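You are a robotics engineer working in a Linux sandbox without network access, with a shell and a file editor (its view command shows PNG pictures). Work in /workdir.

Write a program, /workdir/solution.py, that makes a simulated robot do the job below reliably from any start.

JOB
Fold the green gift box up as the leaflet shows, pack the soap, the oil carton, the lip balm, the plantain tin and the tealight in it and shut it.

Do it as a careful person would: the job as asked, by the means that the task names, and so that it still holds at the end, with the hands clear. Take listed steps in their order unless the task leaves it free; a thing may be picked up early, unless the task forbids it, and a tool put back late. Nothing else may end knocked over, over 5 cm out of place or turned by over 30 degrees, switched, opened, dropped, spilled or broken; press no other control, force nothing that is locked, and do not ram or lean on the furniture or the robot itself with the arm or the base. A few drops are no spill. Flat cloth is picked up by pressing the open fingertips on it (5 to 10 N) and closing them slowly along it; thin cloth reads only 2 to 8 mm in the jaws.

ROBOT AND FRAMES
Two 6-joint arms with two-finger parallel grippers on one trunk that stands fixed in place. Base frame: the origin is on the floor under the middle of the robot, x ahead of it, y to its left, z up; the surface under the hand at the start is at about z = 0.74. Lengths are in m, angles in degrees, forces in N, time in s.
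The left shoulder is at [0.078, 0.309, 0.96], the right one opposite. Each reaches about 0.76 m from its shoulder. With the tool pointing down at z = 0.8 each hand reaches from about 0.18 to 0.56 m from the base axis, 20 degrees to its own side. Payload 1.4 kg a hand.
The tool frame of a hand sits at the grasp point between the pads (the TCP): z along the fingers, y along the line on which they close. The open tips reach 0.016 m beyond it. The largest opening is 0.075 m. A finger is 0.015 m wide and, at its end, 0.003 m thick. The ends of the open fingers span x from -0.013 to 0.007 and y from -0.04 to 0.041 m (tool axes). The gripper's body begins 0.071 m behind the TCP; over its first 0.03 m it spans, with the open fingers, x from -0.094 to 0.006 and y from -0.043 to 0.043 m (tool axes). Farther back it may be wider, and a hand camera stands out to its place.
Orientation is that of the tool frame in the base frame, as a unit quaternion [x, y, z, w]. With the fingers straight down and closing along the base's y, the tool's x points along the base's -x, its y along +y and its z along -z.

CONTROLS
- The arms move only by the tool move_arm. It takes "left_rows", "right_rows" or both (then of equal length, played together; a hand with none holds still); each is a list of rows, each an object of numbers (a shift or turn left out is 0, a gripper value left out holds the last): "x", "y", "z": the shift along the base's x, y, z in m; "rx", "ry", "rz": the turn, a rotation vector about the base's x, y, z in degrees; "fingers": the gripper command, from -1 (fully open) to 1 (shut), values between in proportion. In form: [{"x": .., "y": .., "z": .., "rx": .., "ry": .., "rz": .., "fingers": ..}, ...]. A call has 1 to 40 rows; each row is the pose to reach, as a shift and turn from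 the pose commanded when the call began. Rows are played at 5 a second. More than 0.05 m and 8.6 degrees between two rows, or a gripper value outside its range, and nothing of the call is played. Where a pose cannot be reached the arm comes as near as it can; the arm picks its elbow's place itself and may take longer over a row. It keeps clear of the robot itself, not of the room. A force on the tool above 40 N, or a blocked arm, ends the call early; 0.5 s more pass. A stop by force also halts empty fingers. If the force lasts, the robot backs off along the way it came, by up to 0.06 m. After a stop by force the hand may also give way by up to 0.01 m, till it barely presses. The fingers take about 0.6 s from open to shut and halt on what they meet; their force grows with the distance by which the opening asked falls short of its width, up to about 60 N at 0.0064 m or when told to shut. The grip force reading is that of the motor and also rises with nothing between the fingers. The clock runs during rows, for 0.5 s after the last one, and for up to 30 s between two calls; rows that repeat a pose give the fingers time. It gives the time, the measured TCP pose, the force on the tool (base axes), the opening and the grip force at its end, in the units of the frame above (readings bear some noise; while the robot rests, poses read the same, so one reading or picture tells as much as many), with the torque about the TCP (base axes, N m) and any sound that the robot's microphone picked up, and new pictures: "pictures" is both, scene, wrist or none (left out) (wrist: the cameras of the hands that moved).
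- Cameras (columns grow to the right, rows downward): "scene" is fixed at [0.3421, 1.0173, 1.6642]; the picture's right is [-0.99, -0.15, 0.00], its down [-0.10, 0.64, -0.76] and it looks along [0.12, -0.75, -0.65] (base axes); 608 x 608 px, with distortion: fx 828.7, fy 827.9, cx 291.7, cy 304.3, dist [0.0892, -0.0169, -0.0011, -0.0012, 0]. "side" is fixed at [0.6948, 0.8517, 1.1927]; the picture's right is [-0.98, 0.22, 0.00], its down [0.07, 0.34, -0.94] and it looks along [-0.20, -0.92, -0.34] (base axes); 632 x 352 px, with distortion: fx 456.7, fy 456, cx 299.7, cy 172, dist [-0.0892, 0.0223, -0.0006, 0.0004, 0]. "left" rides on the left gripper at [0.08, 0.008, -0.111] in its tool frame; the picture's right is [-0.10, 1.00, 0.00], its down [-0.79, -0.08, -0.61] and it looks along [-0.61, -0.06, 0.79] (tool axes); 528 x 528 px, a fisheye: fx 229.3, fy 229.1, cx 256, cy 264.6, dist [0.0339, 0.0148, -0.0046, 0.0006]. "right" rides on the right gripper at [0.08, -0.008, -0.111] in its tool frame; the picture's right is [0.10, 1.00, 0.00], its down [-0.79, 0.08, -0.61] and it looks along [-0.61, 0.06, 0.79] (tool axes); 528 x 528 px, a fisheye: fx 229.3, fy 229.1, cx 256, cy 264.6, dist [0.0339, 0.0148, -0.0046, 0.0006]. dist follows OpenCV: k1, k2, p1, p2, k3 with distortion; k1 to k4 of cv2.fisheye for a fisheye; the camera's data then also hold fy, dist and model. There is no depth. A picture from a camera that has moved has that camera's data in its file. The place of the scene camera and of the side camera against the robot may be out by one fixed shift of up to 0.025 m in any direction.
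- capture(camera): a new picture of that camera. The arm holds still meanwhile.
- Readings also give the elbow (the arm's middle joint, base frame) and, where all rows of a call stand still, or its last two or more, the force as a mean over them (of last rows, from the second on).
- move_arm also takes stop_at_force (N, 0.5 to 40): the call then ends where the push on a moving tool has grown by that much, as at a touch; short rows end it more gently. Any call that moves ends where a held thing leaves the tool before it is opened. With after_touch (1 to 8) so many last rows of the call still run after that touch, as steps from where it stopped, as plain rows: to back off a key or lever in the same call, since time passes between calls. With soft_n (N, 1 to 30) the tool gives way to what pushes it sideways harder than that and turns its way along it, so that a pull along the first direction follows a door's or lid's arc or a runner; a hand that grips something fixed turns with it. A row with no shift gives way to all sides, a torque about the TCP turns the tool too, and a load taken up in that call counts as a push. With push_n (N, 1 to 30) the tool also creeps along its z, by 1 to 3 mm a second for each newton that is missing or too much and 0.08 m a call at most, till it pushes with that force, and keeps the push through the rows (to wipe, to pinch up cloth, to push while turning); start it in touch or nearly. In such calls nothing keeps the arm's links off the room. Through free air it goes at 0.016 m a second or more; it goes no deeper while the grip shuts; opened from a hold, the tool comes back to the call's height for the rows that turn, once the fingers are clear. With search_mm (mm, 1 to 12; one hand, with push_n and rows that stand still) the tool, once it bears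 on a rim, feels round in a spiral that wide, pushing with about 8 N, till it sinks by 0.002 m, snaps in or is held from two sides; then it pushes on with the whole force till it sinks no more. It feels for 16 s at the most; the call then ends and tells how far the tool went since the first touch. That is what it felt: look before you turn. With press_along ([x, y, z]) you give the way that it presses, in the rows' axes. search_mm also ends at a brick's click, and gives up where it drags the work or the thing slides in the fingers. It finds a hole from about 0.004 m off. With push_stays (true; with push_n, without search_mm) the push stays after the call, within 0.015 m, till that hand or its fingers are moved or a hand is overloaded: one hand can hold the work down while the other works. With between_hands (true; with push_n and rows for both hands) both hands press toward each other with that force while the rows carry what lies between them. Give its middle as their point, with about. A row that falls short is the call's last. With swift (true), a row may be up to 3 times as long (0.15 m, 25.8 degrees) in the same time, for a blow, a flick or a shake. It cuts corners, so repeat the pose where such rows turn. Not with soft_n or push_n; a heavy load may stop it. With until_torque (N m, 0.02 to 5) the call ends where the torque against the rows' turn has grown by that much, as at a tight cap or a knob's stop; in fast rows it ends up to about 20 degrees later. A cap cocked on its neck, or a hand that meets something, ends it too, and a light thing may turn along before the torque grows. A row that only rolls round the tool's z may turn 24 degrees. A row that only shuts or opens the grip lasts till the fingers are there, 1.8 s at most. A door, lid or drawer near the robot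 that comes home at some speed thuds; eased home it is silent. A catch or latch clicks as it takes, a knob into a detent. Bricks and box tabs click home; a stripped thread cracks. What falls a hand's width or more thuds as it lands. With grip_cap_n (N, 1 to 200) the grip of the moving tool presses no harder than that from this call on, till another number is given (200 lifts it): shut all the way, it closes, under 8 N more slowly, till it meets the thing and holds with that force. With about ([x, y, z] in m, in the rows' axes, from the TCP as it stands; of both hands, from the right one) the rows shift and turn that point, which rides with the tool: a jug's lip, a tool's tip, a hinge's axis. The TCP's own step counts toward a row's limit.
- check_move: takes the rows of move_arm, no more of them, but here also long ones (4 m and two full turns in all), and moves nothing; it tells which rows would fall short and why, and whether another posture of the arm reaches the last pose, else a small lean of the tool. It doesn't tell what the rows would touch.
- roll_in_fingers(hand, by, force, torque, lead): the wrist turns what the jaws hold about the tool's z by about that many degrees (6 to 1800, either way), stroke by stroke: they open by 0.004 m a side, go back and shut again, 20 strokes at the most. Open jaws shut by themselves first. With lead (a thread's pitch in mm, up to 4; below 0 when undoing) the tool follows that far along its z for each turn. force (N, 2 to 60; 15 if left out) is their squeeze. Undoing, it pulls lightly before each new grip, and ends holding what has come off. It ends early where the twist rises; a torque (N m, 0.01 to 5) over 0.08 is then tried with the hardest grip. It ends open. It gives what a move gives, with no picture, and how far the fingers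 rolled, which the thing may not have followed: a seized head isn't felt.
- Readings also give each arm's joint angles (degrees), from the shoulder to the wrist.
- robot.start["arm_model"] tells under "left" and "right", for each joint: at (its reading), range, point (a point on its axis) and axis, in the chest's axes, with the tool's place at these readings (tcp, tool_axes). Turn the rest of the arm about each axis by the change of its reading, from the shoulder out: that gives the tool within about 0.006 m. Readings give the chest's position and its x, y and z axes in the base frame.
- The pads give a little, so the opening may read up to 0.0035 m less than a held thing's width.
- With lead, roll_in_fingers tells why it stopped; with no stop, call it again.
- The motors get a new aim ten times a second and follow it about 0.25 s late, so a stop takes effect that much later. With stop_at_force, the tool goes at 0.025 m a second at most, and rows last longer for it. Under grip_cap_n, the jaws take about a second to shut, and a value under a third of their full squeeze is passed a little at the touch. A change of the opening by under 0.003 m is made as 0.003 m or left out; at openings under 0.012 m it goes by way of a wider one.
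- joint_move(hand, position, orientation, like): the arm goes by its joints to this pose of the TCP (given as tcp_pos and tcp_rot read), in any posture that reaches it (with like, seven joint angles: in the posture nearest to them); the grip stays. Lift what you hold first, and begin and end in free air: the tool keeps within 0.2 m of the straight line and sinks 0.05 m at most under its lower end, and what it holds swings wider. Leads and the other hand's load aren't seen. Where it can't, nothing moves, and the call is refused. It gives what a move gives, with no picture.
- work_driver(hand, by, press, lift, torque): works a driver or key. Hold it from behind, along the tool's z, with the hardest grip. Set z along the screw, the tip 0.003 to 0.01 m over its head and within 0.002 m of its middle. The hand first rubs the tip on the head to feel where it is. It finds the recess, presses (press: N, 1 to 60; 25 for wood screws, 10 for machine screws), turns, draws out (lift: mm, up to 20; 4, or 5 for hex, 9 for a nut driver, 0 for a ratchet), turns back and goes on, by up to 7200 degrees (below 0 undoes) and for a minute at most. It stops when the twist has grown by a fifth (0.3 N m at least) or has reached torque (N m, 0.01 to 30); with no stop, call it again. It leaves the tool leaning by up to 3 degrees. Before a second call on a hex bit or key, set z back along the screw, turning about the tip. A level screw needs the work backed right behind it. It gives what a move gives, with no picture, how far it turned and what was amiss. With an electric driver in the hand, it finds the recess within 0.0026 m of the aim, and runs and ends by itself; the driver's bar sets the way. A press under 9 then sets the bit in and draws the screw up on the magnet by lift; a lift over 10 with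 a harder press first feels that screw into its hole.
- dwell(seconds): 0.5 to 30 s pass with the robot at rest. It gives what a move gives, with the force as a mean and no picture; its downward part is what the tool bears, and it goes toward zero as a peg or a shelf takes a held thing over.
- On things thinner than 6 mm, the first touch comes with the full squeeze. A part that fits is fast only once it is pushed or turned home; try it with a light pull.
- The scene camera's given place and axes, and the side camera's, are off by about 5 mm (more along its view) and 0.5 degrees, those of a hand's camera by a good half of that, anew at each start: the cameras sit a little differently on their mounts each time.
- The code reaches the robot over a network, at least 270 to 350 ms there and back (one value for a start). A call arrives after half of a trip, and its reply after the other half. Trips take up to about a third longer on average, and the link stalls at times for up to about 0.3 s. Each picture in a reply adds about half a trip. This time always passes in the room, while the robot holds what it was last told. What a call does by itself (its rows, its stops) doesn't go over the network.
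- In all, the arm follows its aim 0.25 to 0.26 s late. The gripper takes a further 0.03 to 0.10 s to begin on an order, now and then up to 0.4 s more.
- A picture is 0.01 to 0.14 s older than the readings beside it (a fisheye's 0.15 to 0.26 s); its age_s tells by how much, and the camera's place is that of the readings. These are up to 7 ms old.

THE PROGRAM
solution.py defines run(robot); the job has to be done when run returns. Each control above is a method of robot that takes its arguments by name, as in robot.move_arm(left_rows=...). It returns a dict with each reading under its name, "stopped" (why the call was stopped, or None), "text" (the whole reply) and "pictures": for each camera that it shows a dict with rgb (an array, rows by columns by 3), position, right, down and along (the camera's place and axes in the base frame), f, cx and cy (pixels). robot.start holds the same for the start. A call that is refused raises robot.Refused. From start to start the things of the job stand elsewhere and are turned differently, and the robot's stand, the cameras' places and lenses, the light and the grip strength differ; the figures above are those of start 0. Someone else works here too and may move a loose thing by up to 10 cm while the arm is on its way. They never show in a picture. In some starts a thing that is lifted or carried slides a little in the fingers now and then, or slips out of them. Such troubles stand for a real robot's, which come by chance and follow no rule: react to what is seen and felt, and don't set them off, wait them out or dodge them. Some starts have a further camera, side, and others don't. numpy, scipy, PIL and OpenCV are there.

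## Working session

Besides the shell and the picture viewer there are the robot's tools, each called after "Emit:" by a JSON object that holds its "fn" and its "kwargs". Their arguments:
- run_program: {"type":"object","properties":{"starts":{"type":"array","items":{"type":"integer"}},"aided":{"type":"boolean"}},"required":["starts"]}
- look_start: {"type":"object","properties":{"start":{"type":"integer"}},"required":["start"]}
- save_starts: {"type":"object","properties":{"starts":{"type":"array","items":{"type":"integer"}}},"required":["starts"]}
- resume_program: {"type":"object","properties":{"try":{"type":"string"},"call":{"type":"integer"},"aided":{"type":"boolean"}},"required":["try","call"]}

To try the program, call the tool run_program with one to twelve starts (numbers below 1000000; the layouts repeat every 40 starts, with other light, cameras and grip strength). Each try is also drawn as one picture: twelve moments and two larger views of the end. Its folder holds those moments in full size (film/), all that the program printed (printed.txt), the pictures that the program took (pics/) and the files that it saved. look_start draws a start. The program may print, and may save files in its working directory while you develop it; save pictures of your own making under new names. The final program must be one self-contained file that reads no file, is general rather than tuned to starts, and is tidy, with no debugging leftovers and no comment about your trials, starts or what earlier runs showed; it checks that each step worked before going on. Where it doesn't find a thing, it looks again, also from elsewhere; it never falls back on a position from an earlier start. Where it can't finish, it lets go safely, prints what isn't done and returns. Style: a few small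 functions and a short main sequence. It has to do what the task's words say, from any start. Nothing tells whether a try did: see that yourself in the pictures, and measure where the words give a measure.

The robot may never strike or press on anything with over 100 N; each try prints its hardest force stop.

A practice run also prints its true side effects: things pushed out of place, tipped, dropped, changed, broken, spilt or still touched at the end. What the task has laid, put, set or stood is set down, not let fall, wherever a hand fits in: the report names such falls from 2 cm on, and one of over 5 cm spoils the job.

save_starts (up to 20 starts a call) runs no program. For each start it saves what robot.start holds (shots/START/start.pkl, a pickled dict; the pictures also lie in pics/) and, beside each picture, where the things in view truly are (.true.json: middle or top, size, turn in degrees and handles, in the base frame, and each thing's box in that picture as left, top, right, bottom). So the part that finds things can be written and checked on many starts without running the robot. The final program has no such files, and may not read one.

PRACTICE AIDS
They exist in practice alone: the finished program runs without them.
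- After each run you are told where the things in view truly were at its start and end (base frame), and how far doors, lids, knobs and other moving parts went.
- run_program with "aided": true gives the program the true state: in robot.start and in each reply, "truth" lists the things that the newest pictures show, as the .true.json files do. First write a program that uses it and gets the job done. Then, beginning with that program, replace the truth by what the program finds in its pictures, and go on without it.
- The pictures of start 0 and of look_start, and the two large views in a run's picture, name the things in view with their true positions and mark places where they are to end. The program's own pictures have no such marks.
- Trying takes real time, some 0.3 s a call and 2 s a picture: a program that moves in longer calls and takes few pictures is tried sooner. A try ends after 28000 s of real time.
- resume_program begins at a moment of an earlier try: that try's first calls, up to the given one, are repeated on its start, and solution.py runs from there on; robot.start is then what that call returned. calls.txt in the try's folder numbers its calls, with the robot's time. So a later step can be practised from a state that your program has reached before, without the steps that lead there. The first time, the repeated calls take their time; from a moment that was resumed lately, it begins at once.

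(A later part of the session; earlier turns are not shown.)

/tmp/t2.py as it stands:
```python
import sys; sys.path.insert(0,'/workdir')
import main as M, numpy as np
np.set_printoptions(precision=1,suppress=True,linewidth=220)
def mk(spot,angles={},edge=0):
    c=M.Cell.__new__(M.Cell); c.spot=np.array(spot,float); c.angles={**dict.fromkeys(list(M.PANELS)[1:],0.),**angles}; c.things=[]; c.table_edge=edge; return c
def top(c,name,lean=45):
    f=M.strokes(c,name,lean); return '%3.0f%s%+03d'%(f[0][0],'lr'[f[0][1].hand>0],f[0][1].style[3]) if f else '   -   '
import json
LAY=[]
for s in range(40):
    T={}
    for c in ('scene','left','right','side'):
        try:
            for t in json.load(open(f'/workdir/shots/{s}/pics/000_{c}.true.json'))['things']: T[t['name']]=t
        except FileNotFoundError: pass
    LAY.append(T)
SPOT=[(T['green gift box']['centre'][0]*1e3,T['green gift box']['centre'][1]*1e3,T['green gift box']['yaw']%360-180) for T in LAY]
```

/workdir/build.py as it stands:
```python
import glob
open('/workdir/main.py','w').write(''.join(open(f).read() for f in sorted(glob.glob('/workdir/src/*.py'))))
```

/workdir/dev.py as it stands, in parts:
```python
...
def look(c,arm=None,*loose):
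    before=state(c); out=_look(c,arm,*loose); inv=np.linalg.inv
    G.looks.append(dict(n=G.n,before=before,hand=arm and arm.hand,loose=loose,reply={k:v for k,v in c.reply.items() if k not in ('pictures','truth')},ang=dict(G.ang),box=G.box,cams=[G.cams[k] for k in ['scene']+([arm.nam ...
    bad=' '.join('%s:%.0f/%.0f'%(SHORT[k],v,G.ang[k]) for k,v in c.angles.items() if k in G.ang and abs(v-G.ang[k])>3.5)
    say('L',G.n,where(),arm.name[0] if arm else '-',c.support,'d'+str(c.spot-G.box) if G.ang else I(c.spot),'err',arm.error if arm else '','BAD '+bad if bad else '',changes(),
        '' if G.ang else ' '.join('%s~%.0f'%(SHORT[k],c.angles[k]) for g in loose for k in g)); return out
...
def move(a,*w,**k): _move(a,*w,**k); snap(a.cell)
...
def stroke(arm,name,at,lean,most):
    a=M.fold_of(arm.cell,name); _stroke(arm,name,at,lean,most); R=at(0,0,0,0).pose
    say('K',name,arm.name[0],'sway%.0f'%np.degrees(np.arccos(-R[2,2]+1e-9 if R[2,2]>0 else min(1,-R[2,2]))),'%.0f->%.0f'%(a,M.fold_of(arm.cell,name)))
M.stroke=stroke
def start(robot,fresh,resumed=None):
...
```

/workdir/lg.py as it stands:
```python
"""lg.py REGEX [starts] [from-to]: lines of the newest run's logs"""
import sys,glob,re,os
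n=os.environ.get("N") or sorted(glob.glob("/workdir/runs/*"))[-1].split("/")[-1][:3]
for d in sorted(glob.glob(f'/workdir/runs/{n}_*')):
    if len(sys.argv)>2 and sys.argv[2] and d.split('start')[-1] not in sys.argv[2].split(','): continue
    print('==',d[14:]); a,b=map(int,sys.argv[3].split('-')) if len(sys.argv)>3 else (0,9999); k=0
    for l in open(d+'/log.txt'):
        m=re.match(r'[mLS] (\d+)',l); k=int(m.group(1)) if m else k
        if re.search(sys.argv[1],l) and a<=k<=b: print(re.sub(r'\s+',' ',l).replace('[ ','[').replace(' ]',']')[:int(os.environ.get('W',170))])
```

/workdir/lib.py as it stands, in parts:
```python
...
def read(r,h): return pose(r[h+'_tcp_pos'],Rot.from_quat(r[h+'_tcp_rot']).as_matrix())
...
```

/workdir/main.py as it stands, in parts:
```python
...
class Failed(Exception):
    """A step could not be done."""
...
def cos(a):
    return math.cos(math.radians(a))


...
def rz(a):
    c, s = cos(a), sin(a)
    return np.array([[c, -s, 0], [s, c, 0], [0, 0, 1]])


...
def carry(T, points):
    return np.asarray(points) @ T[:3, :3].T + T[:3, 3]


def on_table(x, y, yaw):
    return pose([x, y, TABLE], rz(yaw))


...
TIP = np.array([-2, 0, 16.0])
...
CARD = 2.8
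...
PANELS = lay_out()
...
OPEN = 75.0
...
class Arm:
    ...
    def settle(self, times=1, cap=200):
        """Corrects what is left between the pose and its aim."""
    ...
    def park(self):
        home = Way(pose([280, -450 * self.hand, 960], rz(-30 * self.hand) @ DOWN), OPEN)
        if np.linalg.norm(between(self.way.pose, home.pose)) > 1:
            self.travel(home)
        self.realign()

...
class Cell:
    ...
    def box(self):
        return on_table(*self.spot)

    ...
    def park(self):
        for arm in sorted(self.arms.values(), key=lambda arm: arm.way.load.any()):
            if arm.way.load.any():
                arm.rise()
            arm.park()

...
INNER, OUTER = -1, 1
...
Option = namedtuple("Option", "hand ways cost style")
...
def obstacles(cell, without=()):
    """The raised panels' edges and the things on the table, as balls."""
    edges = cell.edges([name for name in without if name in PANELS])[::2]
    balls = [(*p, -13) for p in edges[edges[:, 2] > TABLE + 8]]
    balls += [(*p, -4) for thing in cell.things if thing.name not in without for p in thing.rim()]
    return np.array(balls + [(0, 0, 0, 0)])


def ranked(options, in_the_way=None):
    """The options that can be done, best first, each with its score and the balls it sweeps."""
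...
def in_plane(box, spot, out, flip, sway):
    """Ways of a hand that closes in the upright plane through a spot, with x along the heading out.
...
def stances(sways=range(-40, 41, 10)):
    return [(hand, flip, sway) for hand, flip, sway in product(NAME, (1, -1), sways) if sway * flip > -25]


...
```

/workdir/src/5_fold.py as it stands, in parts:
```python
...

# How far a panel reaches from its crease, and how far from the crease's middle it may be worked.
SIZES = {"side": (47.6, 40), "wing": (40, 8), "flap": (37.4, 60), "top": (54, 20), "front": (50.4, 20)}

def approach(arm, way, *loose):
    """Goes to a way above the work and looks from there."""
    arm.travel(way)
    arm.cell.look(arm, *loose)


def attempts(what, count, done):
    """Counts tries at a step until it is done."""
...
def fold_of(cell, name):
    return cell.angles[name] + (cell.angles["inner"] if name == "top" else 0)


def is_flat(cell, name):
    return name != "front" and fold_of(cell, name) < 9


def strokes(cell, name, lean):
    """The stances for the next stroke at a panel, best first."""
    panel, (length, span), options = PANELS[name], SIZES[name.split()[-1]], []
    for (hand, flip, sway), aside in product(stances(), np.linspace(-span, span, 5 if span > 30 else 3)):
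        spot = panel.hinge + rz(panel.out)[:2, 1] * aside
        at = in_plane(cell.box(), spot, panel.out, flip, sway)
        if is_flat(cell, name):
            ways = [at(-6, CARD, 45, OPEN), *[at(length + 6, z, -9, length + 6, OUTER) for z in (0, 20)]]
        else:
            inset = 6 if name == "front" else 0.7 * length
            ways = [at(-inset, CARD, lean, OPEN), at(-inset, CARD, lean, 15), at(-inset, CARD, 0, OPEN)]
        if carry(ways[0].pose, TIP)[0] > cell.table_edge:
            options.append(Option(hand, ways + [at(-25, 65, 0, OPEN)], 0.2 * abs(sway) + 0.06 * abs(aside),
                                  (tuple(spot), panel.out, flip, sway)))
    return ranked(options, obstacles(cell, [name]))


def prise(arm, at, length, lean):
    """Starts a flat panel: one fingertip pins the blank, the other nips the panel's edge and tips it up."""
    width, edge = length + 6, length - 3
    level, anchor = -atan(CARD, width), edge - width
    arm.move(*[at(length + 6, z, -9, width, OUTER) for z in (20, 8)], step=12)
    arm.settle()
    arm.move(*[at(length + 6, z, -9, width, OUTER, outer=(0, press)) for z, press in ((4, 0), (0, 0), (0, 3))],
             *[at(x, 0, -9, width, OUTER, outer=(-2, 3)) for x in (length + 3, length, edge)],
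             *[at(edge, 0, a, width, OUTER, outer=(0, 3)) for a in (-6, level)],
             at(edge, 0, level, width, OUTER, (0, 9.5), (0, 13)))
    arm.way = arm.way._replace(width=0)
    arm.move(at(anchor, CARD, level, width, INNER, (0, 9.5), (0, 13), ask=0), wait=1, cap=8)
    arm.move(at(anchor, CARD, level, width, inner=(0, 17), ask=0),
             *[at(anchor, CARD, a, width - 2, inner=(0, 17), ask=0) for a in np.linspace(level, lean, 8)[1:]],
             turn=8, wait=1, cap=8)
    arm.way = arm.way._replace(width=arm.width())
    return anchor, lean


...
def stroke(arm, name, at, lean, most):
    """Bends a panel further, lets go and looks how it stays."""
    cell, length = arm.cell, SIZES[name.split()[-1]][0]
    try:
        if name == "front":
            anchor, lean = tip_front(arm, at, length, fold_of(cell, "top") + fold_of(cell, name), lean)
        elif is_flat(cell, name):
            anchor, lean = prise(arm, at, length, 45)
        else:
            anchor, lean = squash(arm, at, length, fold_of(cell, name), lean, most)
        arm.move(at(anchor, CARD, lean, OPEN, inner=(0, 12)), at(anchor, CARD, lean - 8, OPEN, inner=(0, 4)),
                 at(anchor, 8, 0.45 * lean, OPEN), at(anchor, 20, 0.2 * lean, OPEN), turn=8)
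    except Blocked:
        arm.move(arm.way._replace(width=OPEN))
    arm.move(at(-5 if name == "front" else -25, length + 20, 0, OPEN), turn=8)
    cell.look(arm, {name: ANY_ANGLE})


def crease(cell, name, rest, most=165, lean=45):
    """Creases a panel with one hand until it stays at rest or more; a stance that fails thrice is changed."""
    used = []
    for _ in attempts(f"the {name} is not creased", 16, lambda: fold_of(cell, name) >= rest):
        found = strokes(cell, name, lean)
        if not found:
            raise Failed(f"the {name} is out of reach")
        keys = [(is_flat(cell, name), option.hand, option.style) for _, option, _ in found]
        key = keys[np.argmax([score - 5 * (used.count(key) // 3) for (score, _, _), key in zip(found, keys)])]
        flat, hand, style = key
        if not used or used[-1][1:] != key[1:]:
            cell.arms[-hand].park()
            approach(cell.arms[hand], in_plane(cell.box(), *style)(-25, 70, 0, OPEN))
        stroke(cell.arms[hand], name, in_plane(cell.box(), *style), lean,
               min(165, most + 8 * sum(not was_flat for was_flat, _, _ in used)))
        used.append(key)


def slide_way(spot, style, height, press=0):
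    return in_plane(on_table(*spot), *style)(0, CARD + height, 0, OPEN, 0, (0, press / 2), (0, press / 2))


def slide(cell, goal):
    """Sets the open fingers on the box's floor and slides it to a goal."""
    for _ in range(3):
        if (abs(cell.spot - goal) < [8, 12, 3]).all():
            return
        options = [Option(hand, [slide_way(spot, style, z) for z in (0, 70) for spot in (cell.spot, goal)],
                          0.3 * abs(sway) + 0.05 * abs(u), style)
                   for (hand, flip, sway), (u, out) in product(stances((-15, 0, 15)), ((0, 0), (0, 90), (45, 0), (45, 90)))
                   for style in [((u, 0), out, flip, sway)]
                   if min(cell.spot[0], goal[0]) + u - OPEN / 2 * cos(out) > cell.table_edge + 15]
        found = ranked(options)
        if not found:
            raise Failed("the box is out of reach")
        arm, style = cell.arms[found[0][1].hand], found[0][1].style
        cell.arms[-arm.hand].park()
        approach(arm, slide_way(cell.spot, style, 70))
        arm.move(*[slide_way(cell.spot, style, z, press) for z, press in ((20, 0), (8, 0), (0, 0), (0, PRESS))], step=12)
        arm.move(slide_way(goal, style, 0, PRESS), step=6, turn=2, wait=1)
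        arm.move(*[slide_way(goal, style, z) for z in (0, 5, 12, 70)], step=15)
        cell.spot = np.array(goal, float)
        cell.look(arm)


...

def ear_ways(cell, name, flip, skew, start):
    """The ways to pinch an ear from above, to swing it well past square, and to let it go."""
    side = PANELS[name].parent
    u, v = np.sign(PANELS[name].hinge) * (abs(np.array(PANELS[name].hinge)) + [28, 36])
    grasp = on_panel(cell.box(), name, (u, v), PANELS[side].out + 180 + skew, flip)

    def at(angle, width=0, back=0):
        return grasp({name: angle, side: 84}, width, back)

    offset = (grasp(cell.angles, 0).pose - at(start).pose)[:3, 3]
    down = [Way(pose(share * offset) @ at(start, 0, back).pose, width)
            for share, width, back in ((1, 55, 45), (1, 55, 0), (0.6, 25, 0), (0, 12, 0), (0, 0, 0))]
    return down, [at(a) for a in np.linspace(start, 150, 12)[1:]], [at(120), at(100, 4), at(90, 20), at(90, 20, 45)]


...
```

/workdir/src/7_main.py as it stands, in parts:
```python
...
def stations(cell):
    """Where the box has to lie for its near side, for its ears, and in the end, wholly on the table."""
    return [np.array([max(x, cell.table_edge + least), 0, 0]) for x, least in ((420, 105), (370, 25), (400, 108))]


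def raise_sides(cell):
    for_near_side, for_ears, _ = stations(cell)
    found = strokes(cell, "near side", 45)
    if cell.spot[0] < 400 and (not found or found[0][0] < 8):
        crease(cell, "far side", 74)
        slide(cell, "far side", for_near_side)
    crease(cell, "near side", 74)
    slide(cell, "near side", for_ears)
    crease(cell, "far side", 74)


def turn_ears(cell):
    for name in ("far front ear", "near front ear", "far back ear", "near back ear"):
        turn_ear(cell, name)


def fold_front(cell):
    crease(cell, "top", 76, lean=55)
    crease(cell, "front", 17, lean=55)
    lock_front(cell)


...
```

```bash
cd /workdir; python3 - <<'E'
p='src/5_fold.py'; s=open(p).read()
old=s[s.index('def slide_way'):s.index('def ear_ways')]
new='''def slide_way(cell, spot, style, height, width):
    side, flip, sway = style
    at = in_plane(on_table(*spot), PANELS[side].hinge, PANELS[side].out, flip, sway)
    return at(15 * cos(cell.angles[side]), height, 0, width, 0)


def slide(cell, goal):
    """Takes the box by a raised side and slides it to a goal, unless it is there."""
    for _ in range(3):
        if (abs(cell.spot - goal) < [10, 15, 4]).all():
            return
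        found = ranked(Option(hand, [slide_way(cell, spot, style, z, 30) for z in (25, 80) for spot in (cell.spot, goal)],
                              0.3 * abs(sway), style)
                       for side in ("near side", "far side") if cell.angles[side] > 60
                       for hand, flip, sway in stances(range(-20, 21, 10)) for style in [(side, flip, sway)])
        if not found:
            raise Failed("the box is out of reach")
        arm, style = cell.arms[found[0][1].hand], found[0][1].style
        cell.arms[-arm.hand].park()
        approach(arm, slide_way(cell, cell.spot, style, 75, 40))
        arm.move(*[slide_way(cell, cell.spot, style, 22, width) for width in (40, 12, 0)], step=12, wait=1, cap=45)
        arm.move(slide_way(cell, goal, style, 24, 0), step=8, turn=3, wait=1, cap=45)
        arm.settle(cap=45)
        arm.move(*[slide_way(cell, goal, style, z, width) for z, width in ((23, 15), (23, 30), (75, 40))], step=12)
        cell.spot = np.array(goal, float)
        cell.look(arm)


'''
s=s.replace(old,new)
old=s[s.index('def strokes'):s.index('def prise')]
new='''def strokes(cell, name):
    """The stances for the next stroke at a panel, best first."""
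    panel, (length, span, leans), options = PANELS[name], SIZES[name.split()[-1]], []
    for (hand, flip, sway), aside, lean in product(stances(), np.linspace(-span, span, 5 if span > 30 else 3), leans):
        spot = panel.hinge + rz(panel.out)[:2, 1] * aside
        at = in_plane(cell.box(), spot, panel.out, flip, sway)
        if is_flat(cell, name):
            ways = [at(-6, CARD, min(lean, 45), OPEN), *[at(length + 6, z, -9, length + 6, OUTER) for z in (0, 20)]]
        else:
            inset = 6 if name == "front" else 0.7 * length
            ways = [at(-inset, CARD, lean, OPEN), at(-inset, CARD, lean, 15), at(-inset, CARD, 0, OPEN)]
        if carry(ways[0].pose, TIP)[0] > cell.table_edge:
            options.append(Option(hand, ways + [at(-25, 65, 0, OPEN)],
                                  0.2 * abs(sway) + 0.06 * abs(aside) + 0.9 * (leans[0] - lean),
                                  ((tuple(spot), panel.out, flip, sway), lean)))
    return ranked(options, obstacles(cell, [name]))


'''
s=s.replace(old,new)
s=s.replace('''# How far a panel reaches from its crease, and how far from the crease's middle it may be worked.
SIZES = {"side": (47.6, 40), "wing": (40, 8), "flap": (37.4, 60), "top": (54, 20), "front": (50.4, 20)}''',
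'''# How far a panel reaches from its crease, how far from the crease's middle it may be worked, the tool's leans.
SIZES = {"side": (47.6, 40, (45, 36)), "wing": (40, 8, (45, 36)), "flap": (37.4, 60, (45, 36)),
         "top": (54, 20, (55, 46)), "front": (50.4, 20, (55, 46))}''')
s=s.replace("prise(arm, at, length, 45)","prise(arm, at, length, min(lean, 45))")
old=s[s.index('def crease'):s.index('def slide_way')]
new='''def crease(cell, name, rest, most=165):
    """Creases a panel with one hand until it stays at rest or more; a stance that fails thrice is changed."""
    used = []
    for _ in attempts(f"the {name} is not creased", 16, lambda: fold_of(cell, name) >= rest):
        found = strokes(cell, name)
        if not found:
            raise Failed(f"the {name} is out of reach")
        keys = [(is_flat(cell, name), option.hand, *option.style) for _, option, _ in found]
        key = keys[np.argmax([score - 5 * (used.count(key) // 3) for (score, _, _), key in zip(found, keys)])]
        _, hand, stance, lean = key
        if not used or used[-1][1:3] != key[1:3]:
            cell.arms[-hand].park()
            approach(cell.arms[hand], in_plane(cell.box(), *stance)(-25, 70, 0, OPEN))
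        stroke(cell.arms[hand], name, in_plane(cell.box(), *stance), lean,
               min(165, most + 8 * sum(not was_flat for was_flat, *_ in used)))
        used.append(key)


'''
s=s.replace(old,new); open(p,'w').write(s)
p='src/7_main.py'; s=open(p).read()
s=s.replace('strokes(cell, "near side", 45)','strokes(cell, "near side")').replace('slide(cell, "far side", ','slide(cell, ').replace('slide(cell, "near side", ','slide(cell, ').replace(', lean=55','')
s=s.replace('''def turn_ears(cell):
''','''def turn_ears(cell):
    slide(cell, stations(cell)[1])
''')
open(p,'w').write(s)
E
python3 build.py; sed -i "s/f=M.strokes(c,name,lean); return '%3.0f%s%+03d'%(f\[0\]\[0\],'lr'\[f\[0\]\[1\].hand>0\],f\[0\]\[1\].style\[3\])/f=M.strokes(c,name); return '%3.0f%s%+03d:%d'%(f[0][0],'lr'[f[0][1].hand>0],f[0][1].style[0][3],f[0][1].style[1])/" /tmp/t2.py
sed -i "s/'sway%.0f'%np.degrees/'lean%d'%lean,'sway%.0f'%np.degrees/" dev.py
cat > solution.py <<'E'
import sys; sys.path.insert(0,'/workdir')
import dev, main as M, numpy as np
def run(robot): dev.start(robot,M.run)
E
cat > /tmp/t3.py <<'E'
exec(open('/tmp/t2.py').read())
import time; t=time.time()
for n in (15,9,14,30,17,39): print(n,top(mk(SPOT[n]),'near side'),top(mk(SPOT[n],{'near side':30}),'near side'))
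print((time.time()-t)/12)
up={'near side':85,'far side':85}
for x in (370,385,400,420,450,470): print(x,[top(mk((x,0,0),{**up,**a}),n) for n,a in (('top',{}),('top',{'top':30}),('front',{'top':80}),('far wing',{}),('far wing',{'far wing':30}),('near wing',{}),('near wing',{'near wing':30}),('flap',{}),('flap',{'flap':30}))])
E
python3 /tmp/t3.py
```

```text
15  14r-30:36   5r-40:36
9  14l+30:36   2l+40:36
14  14r-30:36   5r-40:36
30   7r-10:45  21r-20:45
17   5l+00:36  19l+20:45
39   0l+00:45  21l+20:45
0.21081689993540445
370 [' 26l-10:55', ' 13r-10:55', ' 19r+00:46', ' 28r+00:45', ' 28r+00:45', ' 11r+10:45', ' 22r+00:45', ' 28r+00:45', ' 28r+00:45']
385 [' 25l-10:55', ' 10l-20:46', ' 17r-10:46', ' 28r+00:45', ' 28r+00:45', ' 20r+00:45', ' 20r+00:36', ' 28r+00:45', ' 28r+00:45']
400 [' 24l-10:55', ' 10l-20:46', ' 16r-10:46', ' 28r+00:45', ' 28r+00:45', ' 21r+00:45', ' 20r+00:36', ' 28r+00:45', ' 28r+00:45']
420 [' 21l-20:55', ' 10l-20:46', ' 15r-10:46', ' 16r+10:45', ' 28r+00:45', ' 20r+00:36', ' 18r+00:36', ' 28r+00:45', ' 28r+00:45']
450 [' 21l-20:55', '  5l-30:46', ' 10r-20:46', '   -   ', ' 28r+00:45', ' 19r+00:36', ' 11r-10:36', ' 28r+00:45', ' 26r+00:45']
470 [' 21l-20:55', '  5l-30:46', '  8r-20:46', '   -   ', ' 14r+10:45', ' 17r-10:36', '  3r-40:36', ' 26r+00:45', ' 26r+10:45']
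```

Emit:
{"fn": "run_program", "kwargs": {"starts": [34,23,15,28], "aided": true}}

```text
start 34: the program ran to its end; ended at 979 s after 447 calls; force stops 2, the hardest at 44 N; side effects: gift box is still touched; gift box inner is still touched; picture: runs/071_start34/film.png
truly, at the start (base frame, m): green gift box middle [0.405, 0.019, 0.741], turned 167.0 degrees; soap middle [0.338, 0.381, 0.75], turned -9.0 degrees; green gift box inside top [0.405, 0.017, 0.743], turned 167.0 degrees; oil carton middle [0.383, -0.374, 0.751], turned -83.0 degrees; lip balm middle [0.336, -0.292, 0.751], turned 177.0 degrees; plantain tin middle [0.372, 0.285, 0.749], turned -25.0 degrees; tealight middle [0.435, 0.294, 0.748], turned -90.0 degrees; green gift box right back ear middle [0.262, -0.04, 0.741], turned to 0.0 degrees (shut 90.0, open 0.0); green gift box right lid wing middle [0.251, -0.13, 0.741], turned to 0.0 degrees (shut 90.0, open 0.0); green gift box right front ear middle [0.304, 0.138, 0.741], turned to -0.0 degrees (shut 90.0, open 0.0); green gift box back wall middle [0.384, -0.07, 0.741], turned to -0.0 degrees (shut 90.0, open 0.0); green gift box right side middle [0.282, 0.048, 0.741], turned to 0.0 degrees (shut 90.0, open 0.0); green gift box lid middle [0.364, -0.154, 0.741], turned to 0.0 degrees (shut 90.0, open 0.0); green gift box wall top middle [0.433, 0.134, 0.741], turned to -0.0 degrees (shut 90.0, open 0.0); green gift box front wall middle [0.426, 0.107, 0.741], turned to -0.0 degrees (shut 90.0, open 0.0); green gift box inner wall middle [0.439, 0.161, 0.741], turned to 0.0 degrees (shut 90.0, open 0.0)
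truly, at the end (base frame, m): green gift box middle [0.382, 0.012, 0.741], turned 175.0 degrees; soap middle [0.338, 0.381, 0.75], turned -9.0 degrees; green gift box inside top [0.382, 0.01, 0.743], turned 175.0 degrees; oil carton middle [0.383, -0.374, 0.751], turned -83.0 degrees; lip balm middle [0.292, -0.358, 0.751], turned 178.0 degrees; plantain tin middle [0.372, 0.285, 0.749], turned -25.0 degrees; tealight middle [0.435, 0.294, 0.748], turned -90.0 degrees; green gift box wall top middle [0.388, 0.07, 0.792], turned to 58.9 degrees (shut 90.0, open 0.0); green gift box inner wall middle [0.385, 0.043, 0.796], turned to 17.8 degrees (shut 90.0, open 0.0); green gift box back wall middle [0.374, -0.079, 0.742], turned to 0.3 degrees (shut 90.0, open 0.0); green gift box front wall middle [0.388, 0.076, 0.766], turned to 95.9 degrees (shut 90.0, open 0.0); green gift box right back ear middle [0.297, -0.046, 0.771], turned to 85.3 degrees (shut 90.0, open 0.0); green gift box right front ear middle [0.302, 0.064, 0.77], turned to 131.2 degrees (shut 90.0, open 0.0); green gift box left back ear middle [0.456, -0.063, 0.771], turned to 80.7 degrees (shut 90.0, open 0.0); green gift box left front ear middle [0.471, 0.048, 0.77], turned to 130.9 degrees (shut 90.0, open 0.0); green gift box right side middle [0.276, 0.022, 0.766], turned to 78.0 degrees (shut 90.0, open 0.0)
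truly, parts that move: green gift box right back ear turns from 90 (shut) to 0 (open) degrees: 0 at the start, -10.8 to 149.6 on the way, 85.3 at the end; green gift box right lid wing turns from 90 (shut) to 0 (open) degrees: 0 at the start, 0 to 0.3 on the way, 0.2 at the end; green gift box right front ear turns from 90 (shut) to 0 (open) degrees: -0 at the start, -10.8 to 149.7 on the way, 131.2 at the end; green gift box back wall turns from 90 (shut) to 0 (open) degrees: -0 at the start, -0.9 to 1.1 on the way, 0.3 at the end; green gift box right side turns from 90 (shut) to 0 (open) degrees: 0 at the start, 0 to 140.1 on the way, 78 at the end; green gift box lid turns from 90 (shut) to 0 (open) degrees: 0 at the start, -0.1 to 1 on the way, -0.1 at the end; green gift box wall top turns from 90 (shut) to 0 (open) degrees: -0 at the start, -0.4 to 115.1 on the way, 58.9 at the end; green gift box front wall turns from 90 (shut) to 0 (open) degrees: -0 at the start, -1.8 to 97.1 on the way, 95.9 at the end

start 23: the program ran to its end; ended at 149 s after 80 calls; force stops 0; side effects: gift box left side is still touched; picture: runs/071_start23/film.png
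truly, at the start (base frame, m): green gift box middle [0.318, 0.046, 0.741], turned -158.0 degrees; soap middle [0.326, 0.35, 0.75], turned -95.0 degrees; green gift box inside top [0.319, 0.044, 0.743], turned -158.0 degrees; oil carton middle [0.308, -0.407, 0.751], turned -61.0 degrees; lip balm middle [0.296, -0.325, 0.751], turned 49.0 degrees; plantain tin middle [0.243, 0.257, 0.749], turned -135.0 degrees; tealight middle [0.402, 0.271, 0.748], turned -81.0 degrees; green gift box front wall middle [0.284, 0.13, 0.741], turned to -0.0 degrees (shut 90.0, open 0.0); green gift box wall top middle [0.274, 0.156, 0.741], turned to -0.0 degrees (shut 90.0, open 0.0); green gift box inner wall middle [0.264, 0.182, 0.741], turned to -0.0 degrees (shut 90.0, open 0.0); green gift box left front ear middle [0.401, 0.178, 0.741], turned to -0.0 degrees (shut 90.0, open 0.0); green gift box left side middle [0.435, 0.092, 0.741], turned to 0.0 degrees (shut 90.0, open 0.0); green gift box right front ear middle [0.167, 0.085, 0.741], turned to -0.0 degrees (shut 90.0, open 0.0); green gift box right side middle [0.201, -0.001, 0.741], turned to 0.0 degrees (shut 90.0, open 0.0); green gift box back wall middle [0.352, -0.039, 0.741], turned to -0.0 degrees (shut 90.0, open 0.0); green gift box left back ear middle [0.469, 0.008, 0.741], turned to 0.0 degrees (shut 90.0, open 0.0)
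truly, at the end (base frame, m): green gift box middle [0.425, -0.002, 0.745], turned -178.0 degrees; soap middle [0.326, 0.35, 0.75], turned -95.0 degrees; green gift box inside top [0.425, -0.004, 0.747], turned -178.0 degrees; oil carton middle [0.308, -0.407, 0.751], turned -61.0 degrees; lip balm middle [0.285, -0.33, 0.751], turned 90.0 degrees; plantain tin middle [0.243, 0.257, 0.749], turned -135.0 degrees; tealight middle [0.402, 0.271, 0.748], turned -81.0 degrees; green gift box left side middle [0.526, 0.001, 0.773], turned to 89.9 degrees (shut 90.0, open 0.0); green gift box left back ear middle [0.53, -0.089, 0.772], turned to -1.9 degrees (shut 90.0, open 0.0); green gift box left front ear middle [0.524, 0.094, 0.773], turned to -1.9 degrees (shut 90.0, open 0.0); green gift box back wall middle [0.428, -0.093, 0.745], turned to 0.3 degrees (shut 90.0, open 0.0); green gift box front wall middle [0.422, 0.089, 0.746], turned to -0.0 degrees (shut 90.0, open 0.0); green gift box wall top middle [0.421, 0.117, 0.746], turned to -0.0 degrees (shut 90.0, open 0.0); box leaflet middle [0.68, -0.1, 0.873], turned -87.0 degrees; green gift box left lid wing middle [0.546, -0.178, 0.748], turned to 0.2 degrees (shut 90.0, open 0.0); green gift box inner wall middle [0.42, 0.144, 0.747], turned to -0.0 degrees (shut 90.0, open 0.0)
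truly, parts that move: green gift box front wall turns from 90 (shut) to 0 (open) degrees: -0 at the start, -0 to 0.1 on the way, -0 at the end; green gift box wall top turns from 90 (shut) to 0 (open) degrees: -0 at the start, -0 to -0 on the way, -0 at the end; green gift box inner wall turns from 90 (shut) to 0 (open) degrees: -0 at the start, -0 to -0 on the way, -0 at the end; green gift box left front ear turns from 90 (shut) to 0 (open) degrees: -0 at the start, -17.7 to -0 on the way, -1.9 at the end; green gift box left side turns from 90 (shut) to 0 (open) degrees: 0 at the start, 0 to 142.7 on the way, 89.9 at the end; green gift box right front ear turns from 90 (shut) to 0 (open) degrees: -0 at the start, -0 to -0 on the way, -0 at the end; green gift box right side turns from 90 (shut) to 0 (open) degrees: 0 at the start, 0 to 0 on the way, 0 at the end; green gift box back wall turns from 90 (shut) to 0 (open) degrees: -0 at the start, -0 to 0.3 on the way, 0.3 at the end

start 15: the program ran to its end; ended at 171 s after 104 calls; force stops 2, the hardest at 40 N; side effects: none; picture: runs/071_start15/film.png
truly, at the start (base frame, m): green gift box middle [0.524, 0.043, 0.741], turned 167.0 degrees; soap middle [0.502, 0.336, 0.75], turned 148.0 degrees; green gift box inside top [0.524, 0.041, 0.743], turned 167.0 degrees; oil carton middle [0.504, -0.427, 0.751], turned -79.0 degrees; lip balm middle [0.555, -0.339, 0.751], turned 77.0 degrees; plantain tin middle [0.45, 0.24, 0.749], turned 6.0 degrees; tealight middle [0.606, 0.264, 0.748], turned 114.0 degrees; lavender oil bottle middle [0.28, 0.71, 0.94], turned -140.0 degrees; lid middle [0.28, 0.71, 0.974], turned -140.0 degrees; eucalyptus oil bottle middle [0.28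, 0.78, 0.94], turned 180.0 degrees; green gift box right lid wing middle [0.372, -0.107, 0.741], turned to 0.0 degrees (shut 90.0, open 0.0); green gift box right back ear middle [0.381, -0.017, 0.741], turned to 0.0 degrees (shut 90.0, open 0.0); green gift box lid middle [0.485, -0.13, 0.741], turned to -0.0 degrees (shut 90.0, open 0.0); green gift box lid flap middle [0.467, -0.209, 0.741], turned to 0.0 degrees (shut 90.0, open 0.0); green gift box back wall middle [0.504, -0.046, 0.741], turned to -0.0 degrees (shut 90.0, open 0.0); green gift box right side middle [0.401, 0.071, 0.741], turned to 0.0 degrees (shut 90.0, open 0.0)
truly, at the end (base frame, m): green gift box middle [0.567, 0.064, 0.741], turned 166.0 degrees; soap middle [0.502, 0.336, 0.75], turned 148.0 degrees; green gift box inside top [0.567, 0.062, 0.743], turned 166.0 degrees; oil carton middle [0.504, -0.427, 0.751], turned -79.0 degrees; lip balm middle [0.555, -0.339, 0.751], turned 77.0 degrees; plantain tin middle [0.433, 0.251, 0.749], turned 7.0 degrees; tealight middle [0.606, 0.264, 0.748], turned 114.0 degrees; green gift box right back ear middle [0.436, 0.002, 0.763], turned to 0.2 degrees (shut 90.0, open 0.0); green gift box right side middle [0.457, 0.091, 0.763], turned to 62.3 degrees (shut 90.0, open 0.0); green gift box right lid wing middle [0.412, -0.084, 0.742], turned to 0.1 degrees (shut 90.0, open 0.0); green gift box back wall middle [0.545, -0.025, 0.742], turned to 0.0 degrees (shut 90.0, open 0.0); green gift box right front ear middle [0.479, 0.18, 0.763], turned to -0.1 degrees (shut 90.0, open 0.0); green gift box lid middle [0.525, -0.108, 0.742], turned to -0.0 degrees (shut 90.0, open 0.0); green gift box front wall middle [0.589, 0.153, 0.742], turned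 to 0.5 degrees (shut 90.0, open 0.0); green gift box lid flap middle [0.506, -0.188, 0.742], turned to 0.0 degrees (shut 90.0, open 0.0); green gift box wall top middle [0.595, 0.18, 0.742], turned to -0.0 degrees (shut 90.0, open 0.0)
truly, parts that move: green gift box right lid wing turns from 90 (shut) to 0 (open) degrees: 0 at the start, 0 to 0.1 on the way, 0.1 at the end; green gift box right back ear turns from 90 (shut) to 0 (open) degrees: 0 at the start, 0 to 0.2 on the way, 0.2 at the end; green gift box lid turns from 90 (shut) to 0 (open) degrees: -0 at the start, -0.3 to -0 on the way, -0 at the end; green gift box lid flap turns from 90 (shut) to 0 (open) degrees: 0 at the start, 0 to 0 on the way, 0 at the end; green gift box back wall turns from 90 (shut) to 0 (open) degrees: -0 at the start, -0 to 0.3 on the way, 0 at the end; green gift box right side turns from 90 (shut) to 0 (open) degrees: 0 at the start, 0 to 126.5 on the way, 62.3 at the end; green gift box right front ear turns from 90 (shut) to 0 (open) degrees: -0 at the start, -0.1 to -0 on the way, -0.1 at the end; green gift box inner wall turns from 90 (shut) to 0 (open) degrees: -0 at the start, -0 to -0 on the way, -0 at the end

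start 28: the program ran to its end; ended at 451 s after 208 calls; force stops 3, the hardest at 40 N; side effects: gift box inner is still touched; picture: runs/071_start28/film.png
truly, at the start (base frame, m): green gift box middle [0.413, -0.029, 0.741], turned 174.0 degrees; soap middle [0.339, 0.358, 0.75], turned 12.0 degrees; green gift box inside top [0.413, -0.031, 0.743], turned 174.0 degrees; oil carton middle [0.376, -0.43, 0.751], turned -76.0 degrees; lip balm middle [0.392, -0.36, 0.751], turned -109.0 degrees; plantain tin middle [0.314, 0.284, 0.749], turned 90.0 degrees; tealight middle [0.443, 0.277, 0.748], turned -121.0 degrees; green gift box lid middle [0.395, -0.205, 0.741], turned to -0.0 degrees (shut 90.0, open 0.0); green gift box back wall middle [0.404, -0.12, 0.741], turned to -0.0 degrees (shut 90.0, open 0.0); green gift box right lid wing middle [0.28, -0.196, 0.741], turned to 0.0 degrees (shut 90.0, open 0.0); green gift box right back ear middle [0.279, -0.106, 0.741], turned to 0.0 degrees (shut 90.0, open 0.0); green gift box inner wall middle [0.428, 0.117, 0.741], turned to -0.0 degrees (shut 90.0, open 0.0); green gift box lid flap middle [0.387, -0.286, 0.741], turned to 0.0 degrees (shut 90.0, open 0.0); green gift box right front ear middle [0.297, 0.076, 0.741], turned to -0.0 degrees (shut 90.0, open 0.0); green gift box wall top middle [0.425, 0.09, 0.741], turned to -0.0 degrees (shut 90.0, open 0.0); green gift box front wall middle [0.422, 0.062, 0.741], turned to -0.0 degrees (shut 90.0, open 0.0)
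truly, at the end (base frame, m): green gift box middle [0.366, -0.002, 0.742], turned -180.0 degrees; soap middle [0.339, 0.358, 0.75], turned 12.0 degrees; green gift box inside top [0.366, -0.003, 0.743], turned -180.0 degrees; oil carton middle [0.376, -0.43, 0.751], turned -76.0 degrees; lip balm middle [0.392, -0.36, 0.751], turned -109.0 degrees; plantain tin middle [0.314, 0.284, 0.749], turned 90.0 degrees; tealight middle [0.443, 0.277, 0.748], turned -121.0 degrees; green gift box inner wall middle [0.364, 0.145, 0.741], turned to 0.1 degrees (shut 90.0, open 0.0); green gift box wall top middle [0.365, 0.117, 0.741], turned to -0.0 degrees (shut 90.0, open 0.0); green gift box right front ear middle [0.286, 0.065, 0.772], turned to 82.7 degrees (shut 90.0, open 0.0); green gift box front wall middle [0.365, 0.09, 0.742], turned to 0.2 degrees (shut 90.0, open 0.0); green gift box right side middle [0.258, -0.002, 0.766], turned to 77.0 degrees (shut 90.0, open 0.0); green gift box left front ear middle [0.445, 0.066, 0.773], turned to 81.8 degrees (shut 90.0, open 0.0); green gift box left side middle [0.473, -0.001, 0.766], turned to 74.8 degrees (shut 90.0, open 0.0); green gift box right back ear middle [0.259, -0.093, 0.766], turned to -0.5 degrees (shut 90.0, open 0.0); green gift box back wall middle [0.366, -0.093, 0.742], turned to -1.1 degrees (shut 90.0, open 0.0)
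truly, parts that move: green gift box lid turns from 90 (shut) to 0 (open) degrees: -0 at the start, -0.2 to 1.4 on the way, 0.8 at the end; green gift box back wall turns from 90 (shut) to 0 (open) degrees: -0 at the start, -1.1 to 0.9 on the way, -1.1 at the end; green gift box right lid wing turns from 90 (shut) to 0 (open) degrees: 0 at the start, 0 to 0.3 on the way, 0.3 at the end; green gift box right back ear turns from 90 (shut) to 0 (open) degrees: 0 at the start, -5.8 to 0.1 on the way, -0.5 at the end; green gift box inner wall turns from 90 (shut) to 0 (open) degrees: -0 at the start, -0.1 to 0.1 on the way, 0.1 at the end; green gift box lid flap turns from 90 (shut) to 0 (open) degrees: 0 at the start, 0 to 0.2 on the way, 0.2 at the end; green gift box right front ear turns from 90 (shut) to 0 (open) degrees: -0 at the start, -5.8 to 149.7 on the way, 82.7 at the end; green gift box wall top turns from 90 (shut) to 0 (open) degrees: -0 at the start, -0.2 to -0 on the way, -0 at the end
```

```bash
cd /workdir; W=420 python3 lg.py '^X|^wall'; python3 lg.py '^[SKP]|STOP|REACH|heard' 34,28 | cut -c1-170; python3 lg.py '.' 23 74-99;  python3 lg.py '^[mK]' 15 44-110 | cut -c1-150
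```

```text
== 071_start15
X ^^^^^^^^^^^^^^^^^^^^| File "/workdir/dev.py", line 60, in g| say('>',name,*[getattr(x,'name',x) for x in a if not callable(x)][:1]); out=f(c,*a,**k); c.call('dwell',seconds=.5); snap(c)| ~^^^^^^^^^^| File "/workdir/main.py", line 992, in crease| raise Failed(f"the {name} is out of reach")|main.Failed: the near side is out of reach| 
wall 334 
== 071_start23
X ^^^^^| File "/workdir/main.py", line 1026, in slide| arm.settle(cap=45)| ~~~~~~~~~~^^^^^^^^| File "/workdir/main.py", line 568, in settle| self.play([(tool_at(self.hand, q + ahead), self.way.width)] * 2, cap)| ~~~~~~~~~^^^^^^^^^^^^^^^^^^^^^^^^^^^^^^^^^^^^^^^^^^^^^^^^^^^^^^^^^^^^| File "/workdir/main.py", line 593, in play| raise Blocked(reply["stopped"] or "out of reach")|main.Blocked: out of reach| 
wall 291 
== 071_start28
X ^^^^^^^^^^^^^^^^^^^^^^^| File "/workdir/dev.py", line 55, in move| def move(a,*w,**k): _move(a,*w,**k); snap(a.cell)| ~~~~~^^^^^^^^^^| File "/workdir/main.py", line 556, in move| self.play(rows + rows[-1:] * wait, cap)| ~~~~~~~~~^^^^^^^^^^^^^^^^^^^^^^^^^^^^^^| File "/workdir/main.py", line 593, in play| raise Blocked(reply["stopped"] or "out of reach")|main.Blocked: out of reach| 
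wall 903 
== 071_start34
X self.play([(tool_at(self.hand, q + ahead), self.way.width)] * 2, cap)| ~~~~~~~~~^^^^^^^^^^^^^^^^^^^^^^^^^^^^^^^^^^^^^^^^^^^^^^^^^^^^^^^^^^^^| File "/workdir/main.py", line 593, in play| raise Blocked(reply["stopped"] or "out of reach")|main.Blocked: stopped in row 2 (left hand): the force on the tool passed its limit at 44 N (the readings are from after the stop); the commanded pose is now the measured one| 
wall 1998 
== 071_start28
S 13 t21 survey box(413 -29 -6) 
S 14 t23 clear_way [array([420, 0, 0]), array([370, 0, 0]), array([400, 0, 0])] box(413 -29 -6) 
m 22 t41 move<prise r (-124 -0 4) e(5 -0 -2) w48 g8 STOP stopped in row 1 (right hand): the force on t 
K near side r lean45 sway20 -0->-0 
K near side r lean45 sway20 -0->20 
m 42 t81 move<squash r (-104 -6 22) e(21 4 -15) w42 g6 box(430 -34 -6) ns=63 STOP stopped in row 13 (right hand): the force on 
K near side r lean36 sway20 20->34 
K near side r lean36 sway20 34->63 
K near side r lean36 sway20 63->74 
K near side r lean36 sway20 73->77 
S 81 t148 crease near side box(428 -36 -6) ns=77 
S 94 t176 slide [370 0 0] box(366 1 0) ns=77 
m 102 t194 move<prise l (107 42 13) e(4 -2 8) w13 g0 fs=5 STOP stopped in row 9 (left hand): the held thing 
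K far side l lean45 sway20 0->4 
K far side r lean45 sway20 4->22 
m 135 t274 move<stroke l (89 20 18) e(25 1 8) w33 g0 box(371 -6 2) fs=115 STOP stopped in row 2 (left hand): the force on th 
K far side l lean45 sway10 22->59 
K far side l lean45 sway10 59->77 
S 151 t307 crease far side box(375 -16 2) ns=76 fbe=-5 fs=76 ffe=-5 
S 164 t329 slide [370 0 0] box(365 -2 0) ns=77 fbe=-5 fs=76 ffe=-5 
P 25 (-1, [1.0, 10.0, -4.0], (0, -180)) 
S 184 t388 turn_ear far front ear box(366 -2 0) ns=77 fbe=-5 fs=75 ffe=82 
P 19 (-1, [1.0, -10.0, 20.0], (50, -180)) 
S 203 t439 turn_ear near front ear box(365 -2 0) nfe=83 ns=77 fbe=-5 fs=75 ffe=82 
P 25 (1, [-1.0, -10.0, -5.0], (-50, 140)) 
m 208 t450 move<pin l (-58 144 4) e(8 -4 -1) w0 g46 REACH 93.2, -1.1] 
== 071_start34
S 13 t22 survey box(405 19 -13) 
S 38 t65 clear_way [array([420, 0, 0]), array([370, 0, 0]), array([400, 0, 0])] box(405 19 -13) 
K near side r lean45 sway10 0->19 
K near side r lean45 sway20 20->40 
K near side r lean45 sway20 40->72 
K near side r lean45 sway20 72->78 
S 84 t158 crease near side box(409 10 -11) ns=77 
S 97 t184 slide [370 0 0] box(369 4 1) ns=77 
K far side l lean45 sway20 0->15 
K far side l lean45 sway10 14->35 
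m 132 t250 move<squash l (93 -1 19) e(-17 0 -12) w46 g0 box(347 -1 1) fs=80 STOP stopped in row 9 (left hand): the force on th 
K far side l lean45 sway10 35->46 
K far side l lean45 sway0 46->73 
K far side l lean45 sway0 73->79 
S 162 t300 crease far side box(336 -4 2) ns=76 fs=78 
S 174 t321 slide [370 0 0] box(366 -2 0) ns=77 fs=78 
P 25 (-1, [1.0, 10.0, -1.0], (0, -180)) 
S 194 t379 turn_ear far front ear box(367 -1 0) ns=77 fs=77 ffe=82 
P 19 (-1, [1.0, -10.0, 21.0], (50, -180)) 
P 19 (-1, [1.0, -10.0, 20.0], (50, -180)) 
P 22 (-1, [1.0, -10.0, 20.0], (50, -180)) 
S 249 t526 turn_ear near front ear box(366 -1 0) nfe=86 ns=65 fs=76 ffe=82 
P 25 (1, [-1.0, -10.0, -2.0], (-50, 140)) 
S 268 t578 turn_ear far back ear box(365 -2 0) nfe=86 ns=65 fbe=82 fs=77 ffe=82 
P 18 (1, [-1.0, 10.0, 20.0], (50, 140)) 
P 18 (1, [-1.0, 10.0, 23.0], (50, 140)) 
S 305 t679 turn_ear near back ear box(364 -3 -1) nbe=86 nfe=85 ns=68 fbe=82 fs=77 ffe=82 
K top l lean55 sway10 -0->-0 
K top l lean55 sway10 -0->-0 
K top l lean55 sway10 -0->-0 
K top l lean55 sway20 -0->6 
K top l lean55 sway10 6->11 
K top r lean46 sway10 11->47 
K top r lean46 sway10 47->77 
S 391 t869 crease top box(367 -18 -1) nbe=86 nfe=86 ns=69 top=57 inner=21 fbe=81 fs=77 ffe=82 
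K front r lean46 sway10 -0->2 
K front r lean46 sway10 2->27 
S 416 t924 crease front box(372 4 -5) nbe=85 nfe=86 ns=69 top=58 front=29 inner=20 fbe=81 fs=77 ffe=82 
P 25 (-1, [0, -1, 0], (0, -55)) 
m 446 t976 settle<lock_front l (1 56 55) e(-1 -3 -41) w34 g0 inner=18 STOP stopped in row 2 (left hand): the force on th 
== 071_start23
m 74 t137 move<travel r (102 3 75) e(4 -2 0) w40 g0 
L 77 approach<slide r [184, 203] d[2.1 -1.2 0.4] err [0.1 -0.1 1. 1. 2. -4.8] 
m 78 t143 move<slide r (102 3 19) e(4 -2 3) w2 g55 box(316 45 22) fs=90 
m 79 t148 move<slide r (171 -115 23) e(6 2 1) w2 g54 box(417 -9 5) 
m 80 t149 settle<slide r (180 -115 24) e(-2 -1 -0) w2 g55 box(425 -2 2) REACH .8, 116.4] 
right_elbow: [0.293, -0.2031, 1.0841] 
right hand out of reach, approached as far as the arm can: row 1 (row 1: joint 6 at its end (1 is at the should 
X ^^^^^| File "/workdir/main.py", line 1026, in slide| arm.settle(cap=45)| ~~~~~~~~~~^^^^^^^^| File "/workdir/main.py", line 568, in settle| self.play([(tool_at(self.hand
wall 291 
== 071_start15
m 44 t75 move<prise r (-130 -4 10) e(2 4 2) w54 g0 
m 45 t76 settle<prise r (-130 -4 10) e(2 3 2) w54 g0 
m 46 t79 move<prise r (-125 -8 -2) e(8 7 3) w54 g0 box(526 44 -13) 
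m 47 t85 move<prise r (-124 -7 -2) e(6 6 3) w47 g6 
m 48 t89 move<prise r (-116 -13 4) e(6 12 14) w26 g0 ns=11 
m 49 t92 move<stroke r (-135 2 26) e(5 -4 -1) w75 g0 box(520 42 -12) 
m 50 t93 move<stroke r (-121 -4 62) e(7 2 5) w75 g0 
K near side r lean36 sway30 0->11 
m 54 t98 move<travel r (-115 -4 67) e(2 3 3) w75 g0 
m 58 t103 move<set_anchor r (-120 -2 10) e(3 1 1) w75 g0 
m 59 t104 settle<set_anchor r (-116 -1 10) e(-1 1 1) w75 g0 
m 60 t106 move<set_anchor r (-114 0 4) e(-3 0 -1) w74 g0 box(523 44 -12) 
m 61 t108 move<squash r (-108 9 10) e(20 -14 -3) w69 g3 box(528 48 -13) ns=17 STOP stopped in row 4 (right hand): the force on t 
m 62 t109 move<stroke r (-108 11 11) e(-0 -1 -1) w74 g0 box(530 48 -13) ns=14 
m 63 t110 move<stroke r (-114 1 71) e(-1 -1 -3) w75 g0 
K near side r lean36 sway40 10->10 
m 69 t117 move<travel r (-112 -24 68) e(-2 4 2) w75 g0 
m 73 t121 move<set_anchor r (-118 -22 9) e(2 2 2) w75 g0 
m 74 t122 settle<set_anchor r (-116 -20 10) e(-0 -0 1) w75 g0 
m 75 t125 move<set_anchor r (-115 -20 2) e(-1 0 1) w74 g0 box(533 49 -13) 
m 76 t129 move<squash r (-101 -13 19) e(14 -10 -12) w44 g7 box(542 53 -13) ns=56 
m 77 t132 move<stroke r (-124 -22 22) e(8 0 3) w75 g0 box(545 52 -13) ns=29 
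m 78 t133 move<stroke r (-115 -16 73) e(0 -4 -5) w75 g0 
K near side r lean36 sway40 11->28 
m 82 t137 move<travel r (-112 -43 68) e(-1 3 2) w75 g0 
m 86 t142 move<set_anchor r (-114 -43 10) e(2 3 1) w75 g0 
m 87 t143 settle<set_anchor r (-113 -41 9) e(1 1 2) w75 g0 
m 88 t146 move<set_anchor r (-110 -41 2) e(-2 1 0) w74 g0 box(548 54 -13) 
m 89 t150 move<squash r (-75 -33 10) e(-8 -5 -3) w16 g0 box(555 58 -13) ns=126 
m 90 t153 move<stroke r (-115 -41 22) e(3 0 3) w75 g0 ns=63 
m 91 t154 move<stroke r (-117 -36 74) e(2 -4 -6) w75 g0 
K near side r lean36 sway40 28->63 
m 95 t159 move<set_anchor r (-97 -43 9) e(2 3 2) w75 g0 
m 96 t160 settle<set_anchor r (-97 -39 10) e(1 -2 1) w75 g0 
m 97 t163 move<set_anchor r (-97 -41 2) e(1 1 1) w74 g0 
m 98 t164 move<squash r (-83 -30 10) e(16 -14 -2) w68 g0 box(564 64 -14) STOP stopped in row 4 (right hand): the force on t 
m 99 t166 move<stroke r (-84 -29 11) e(0 -1 -1) w75 g0 box(567 64 -14) 
m 100 t167 move<stroke r (-114 -41 65) e(1 1 3) w75 g0 
K near side r lean36 sway40 63->63 
```

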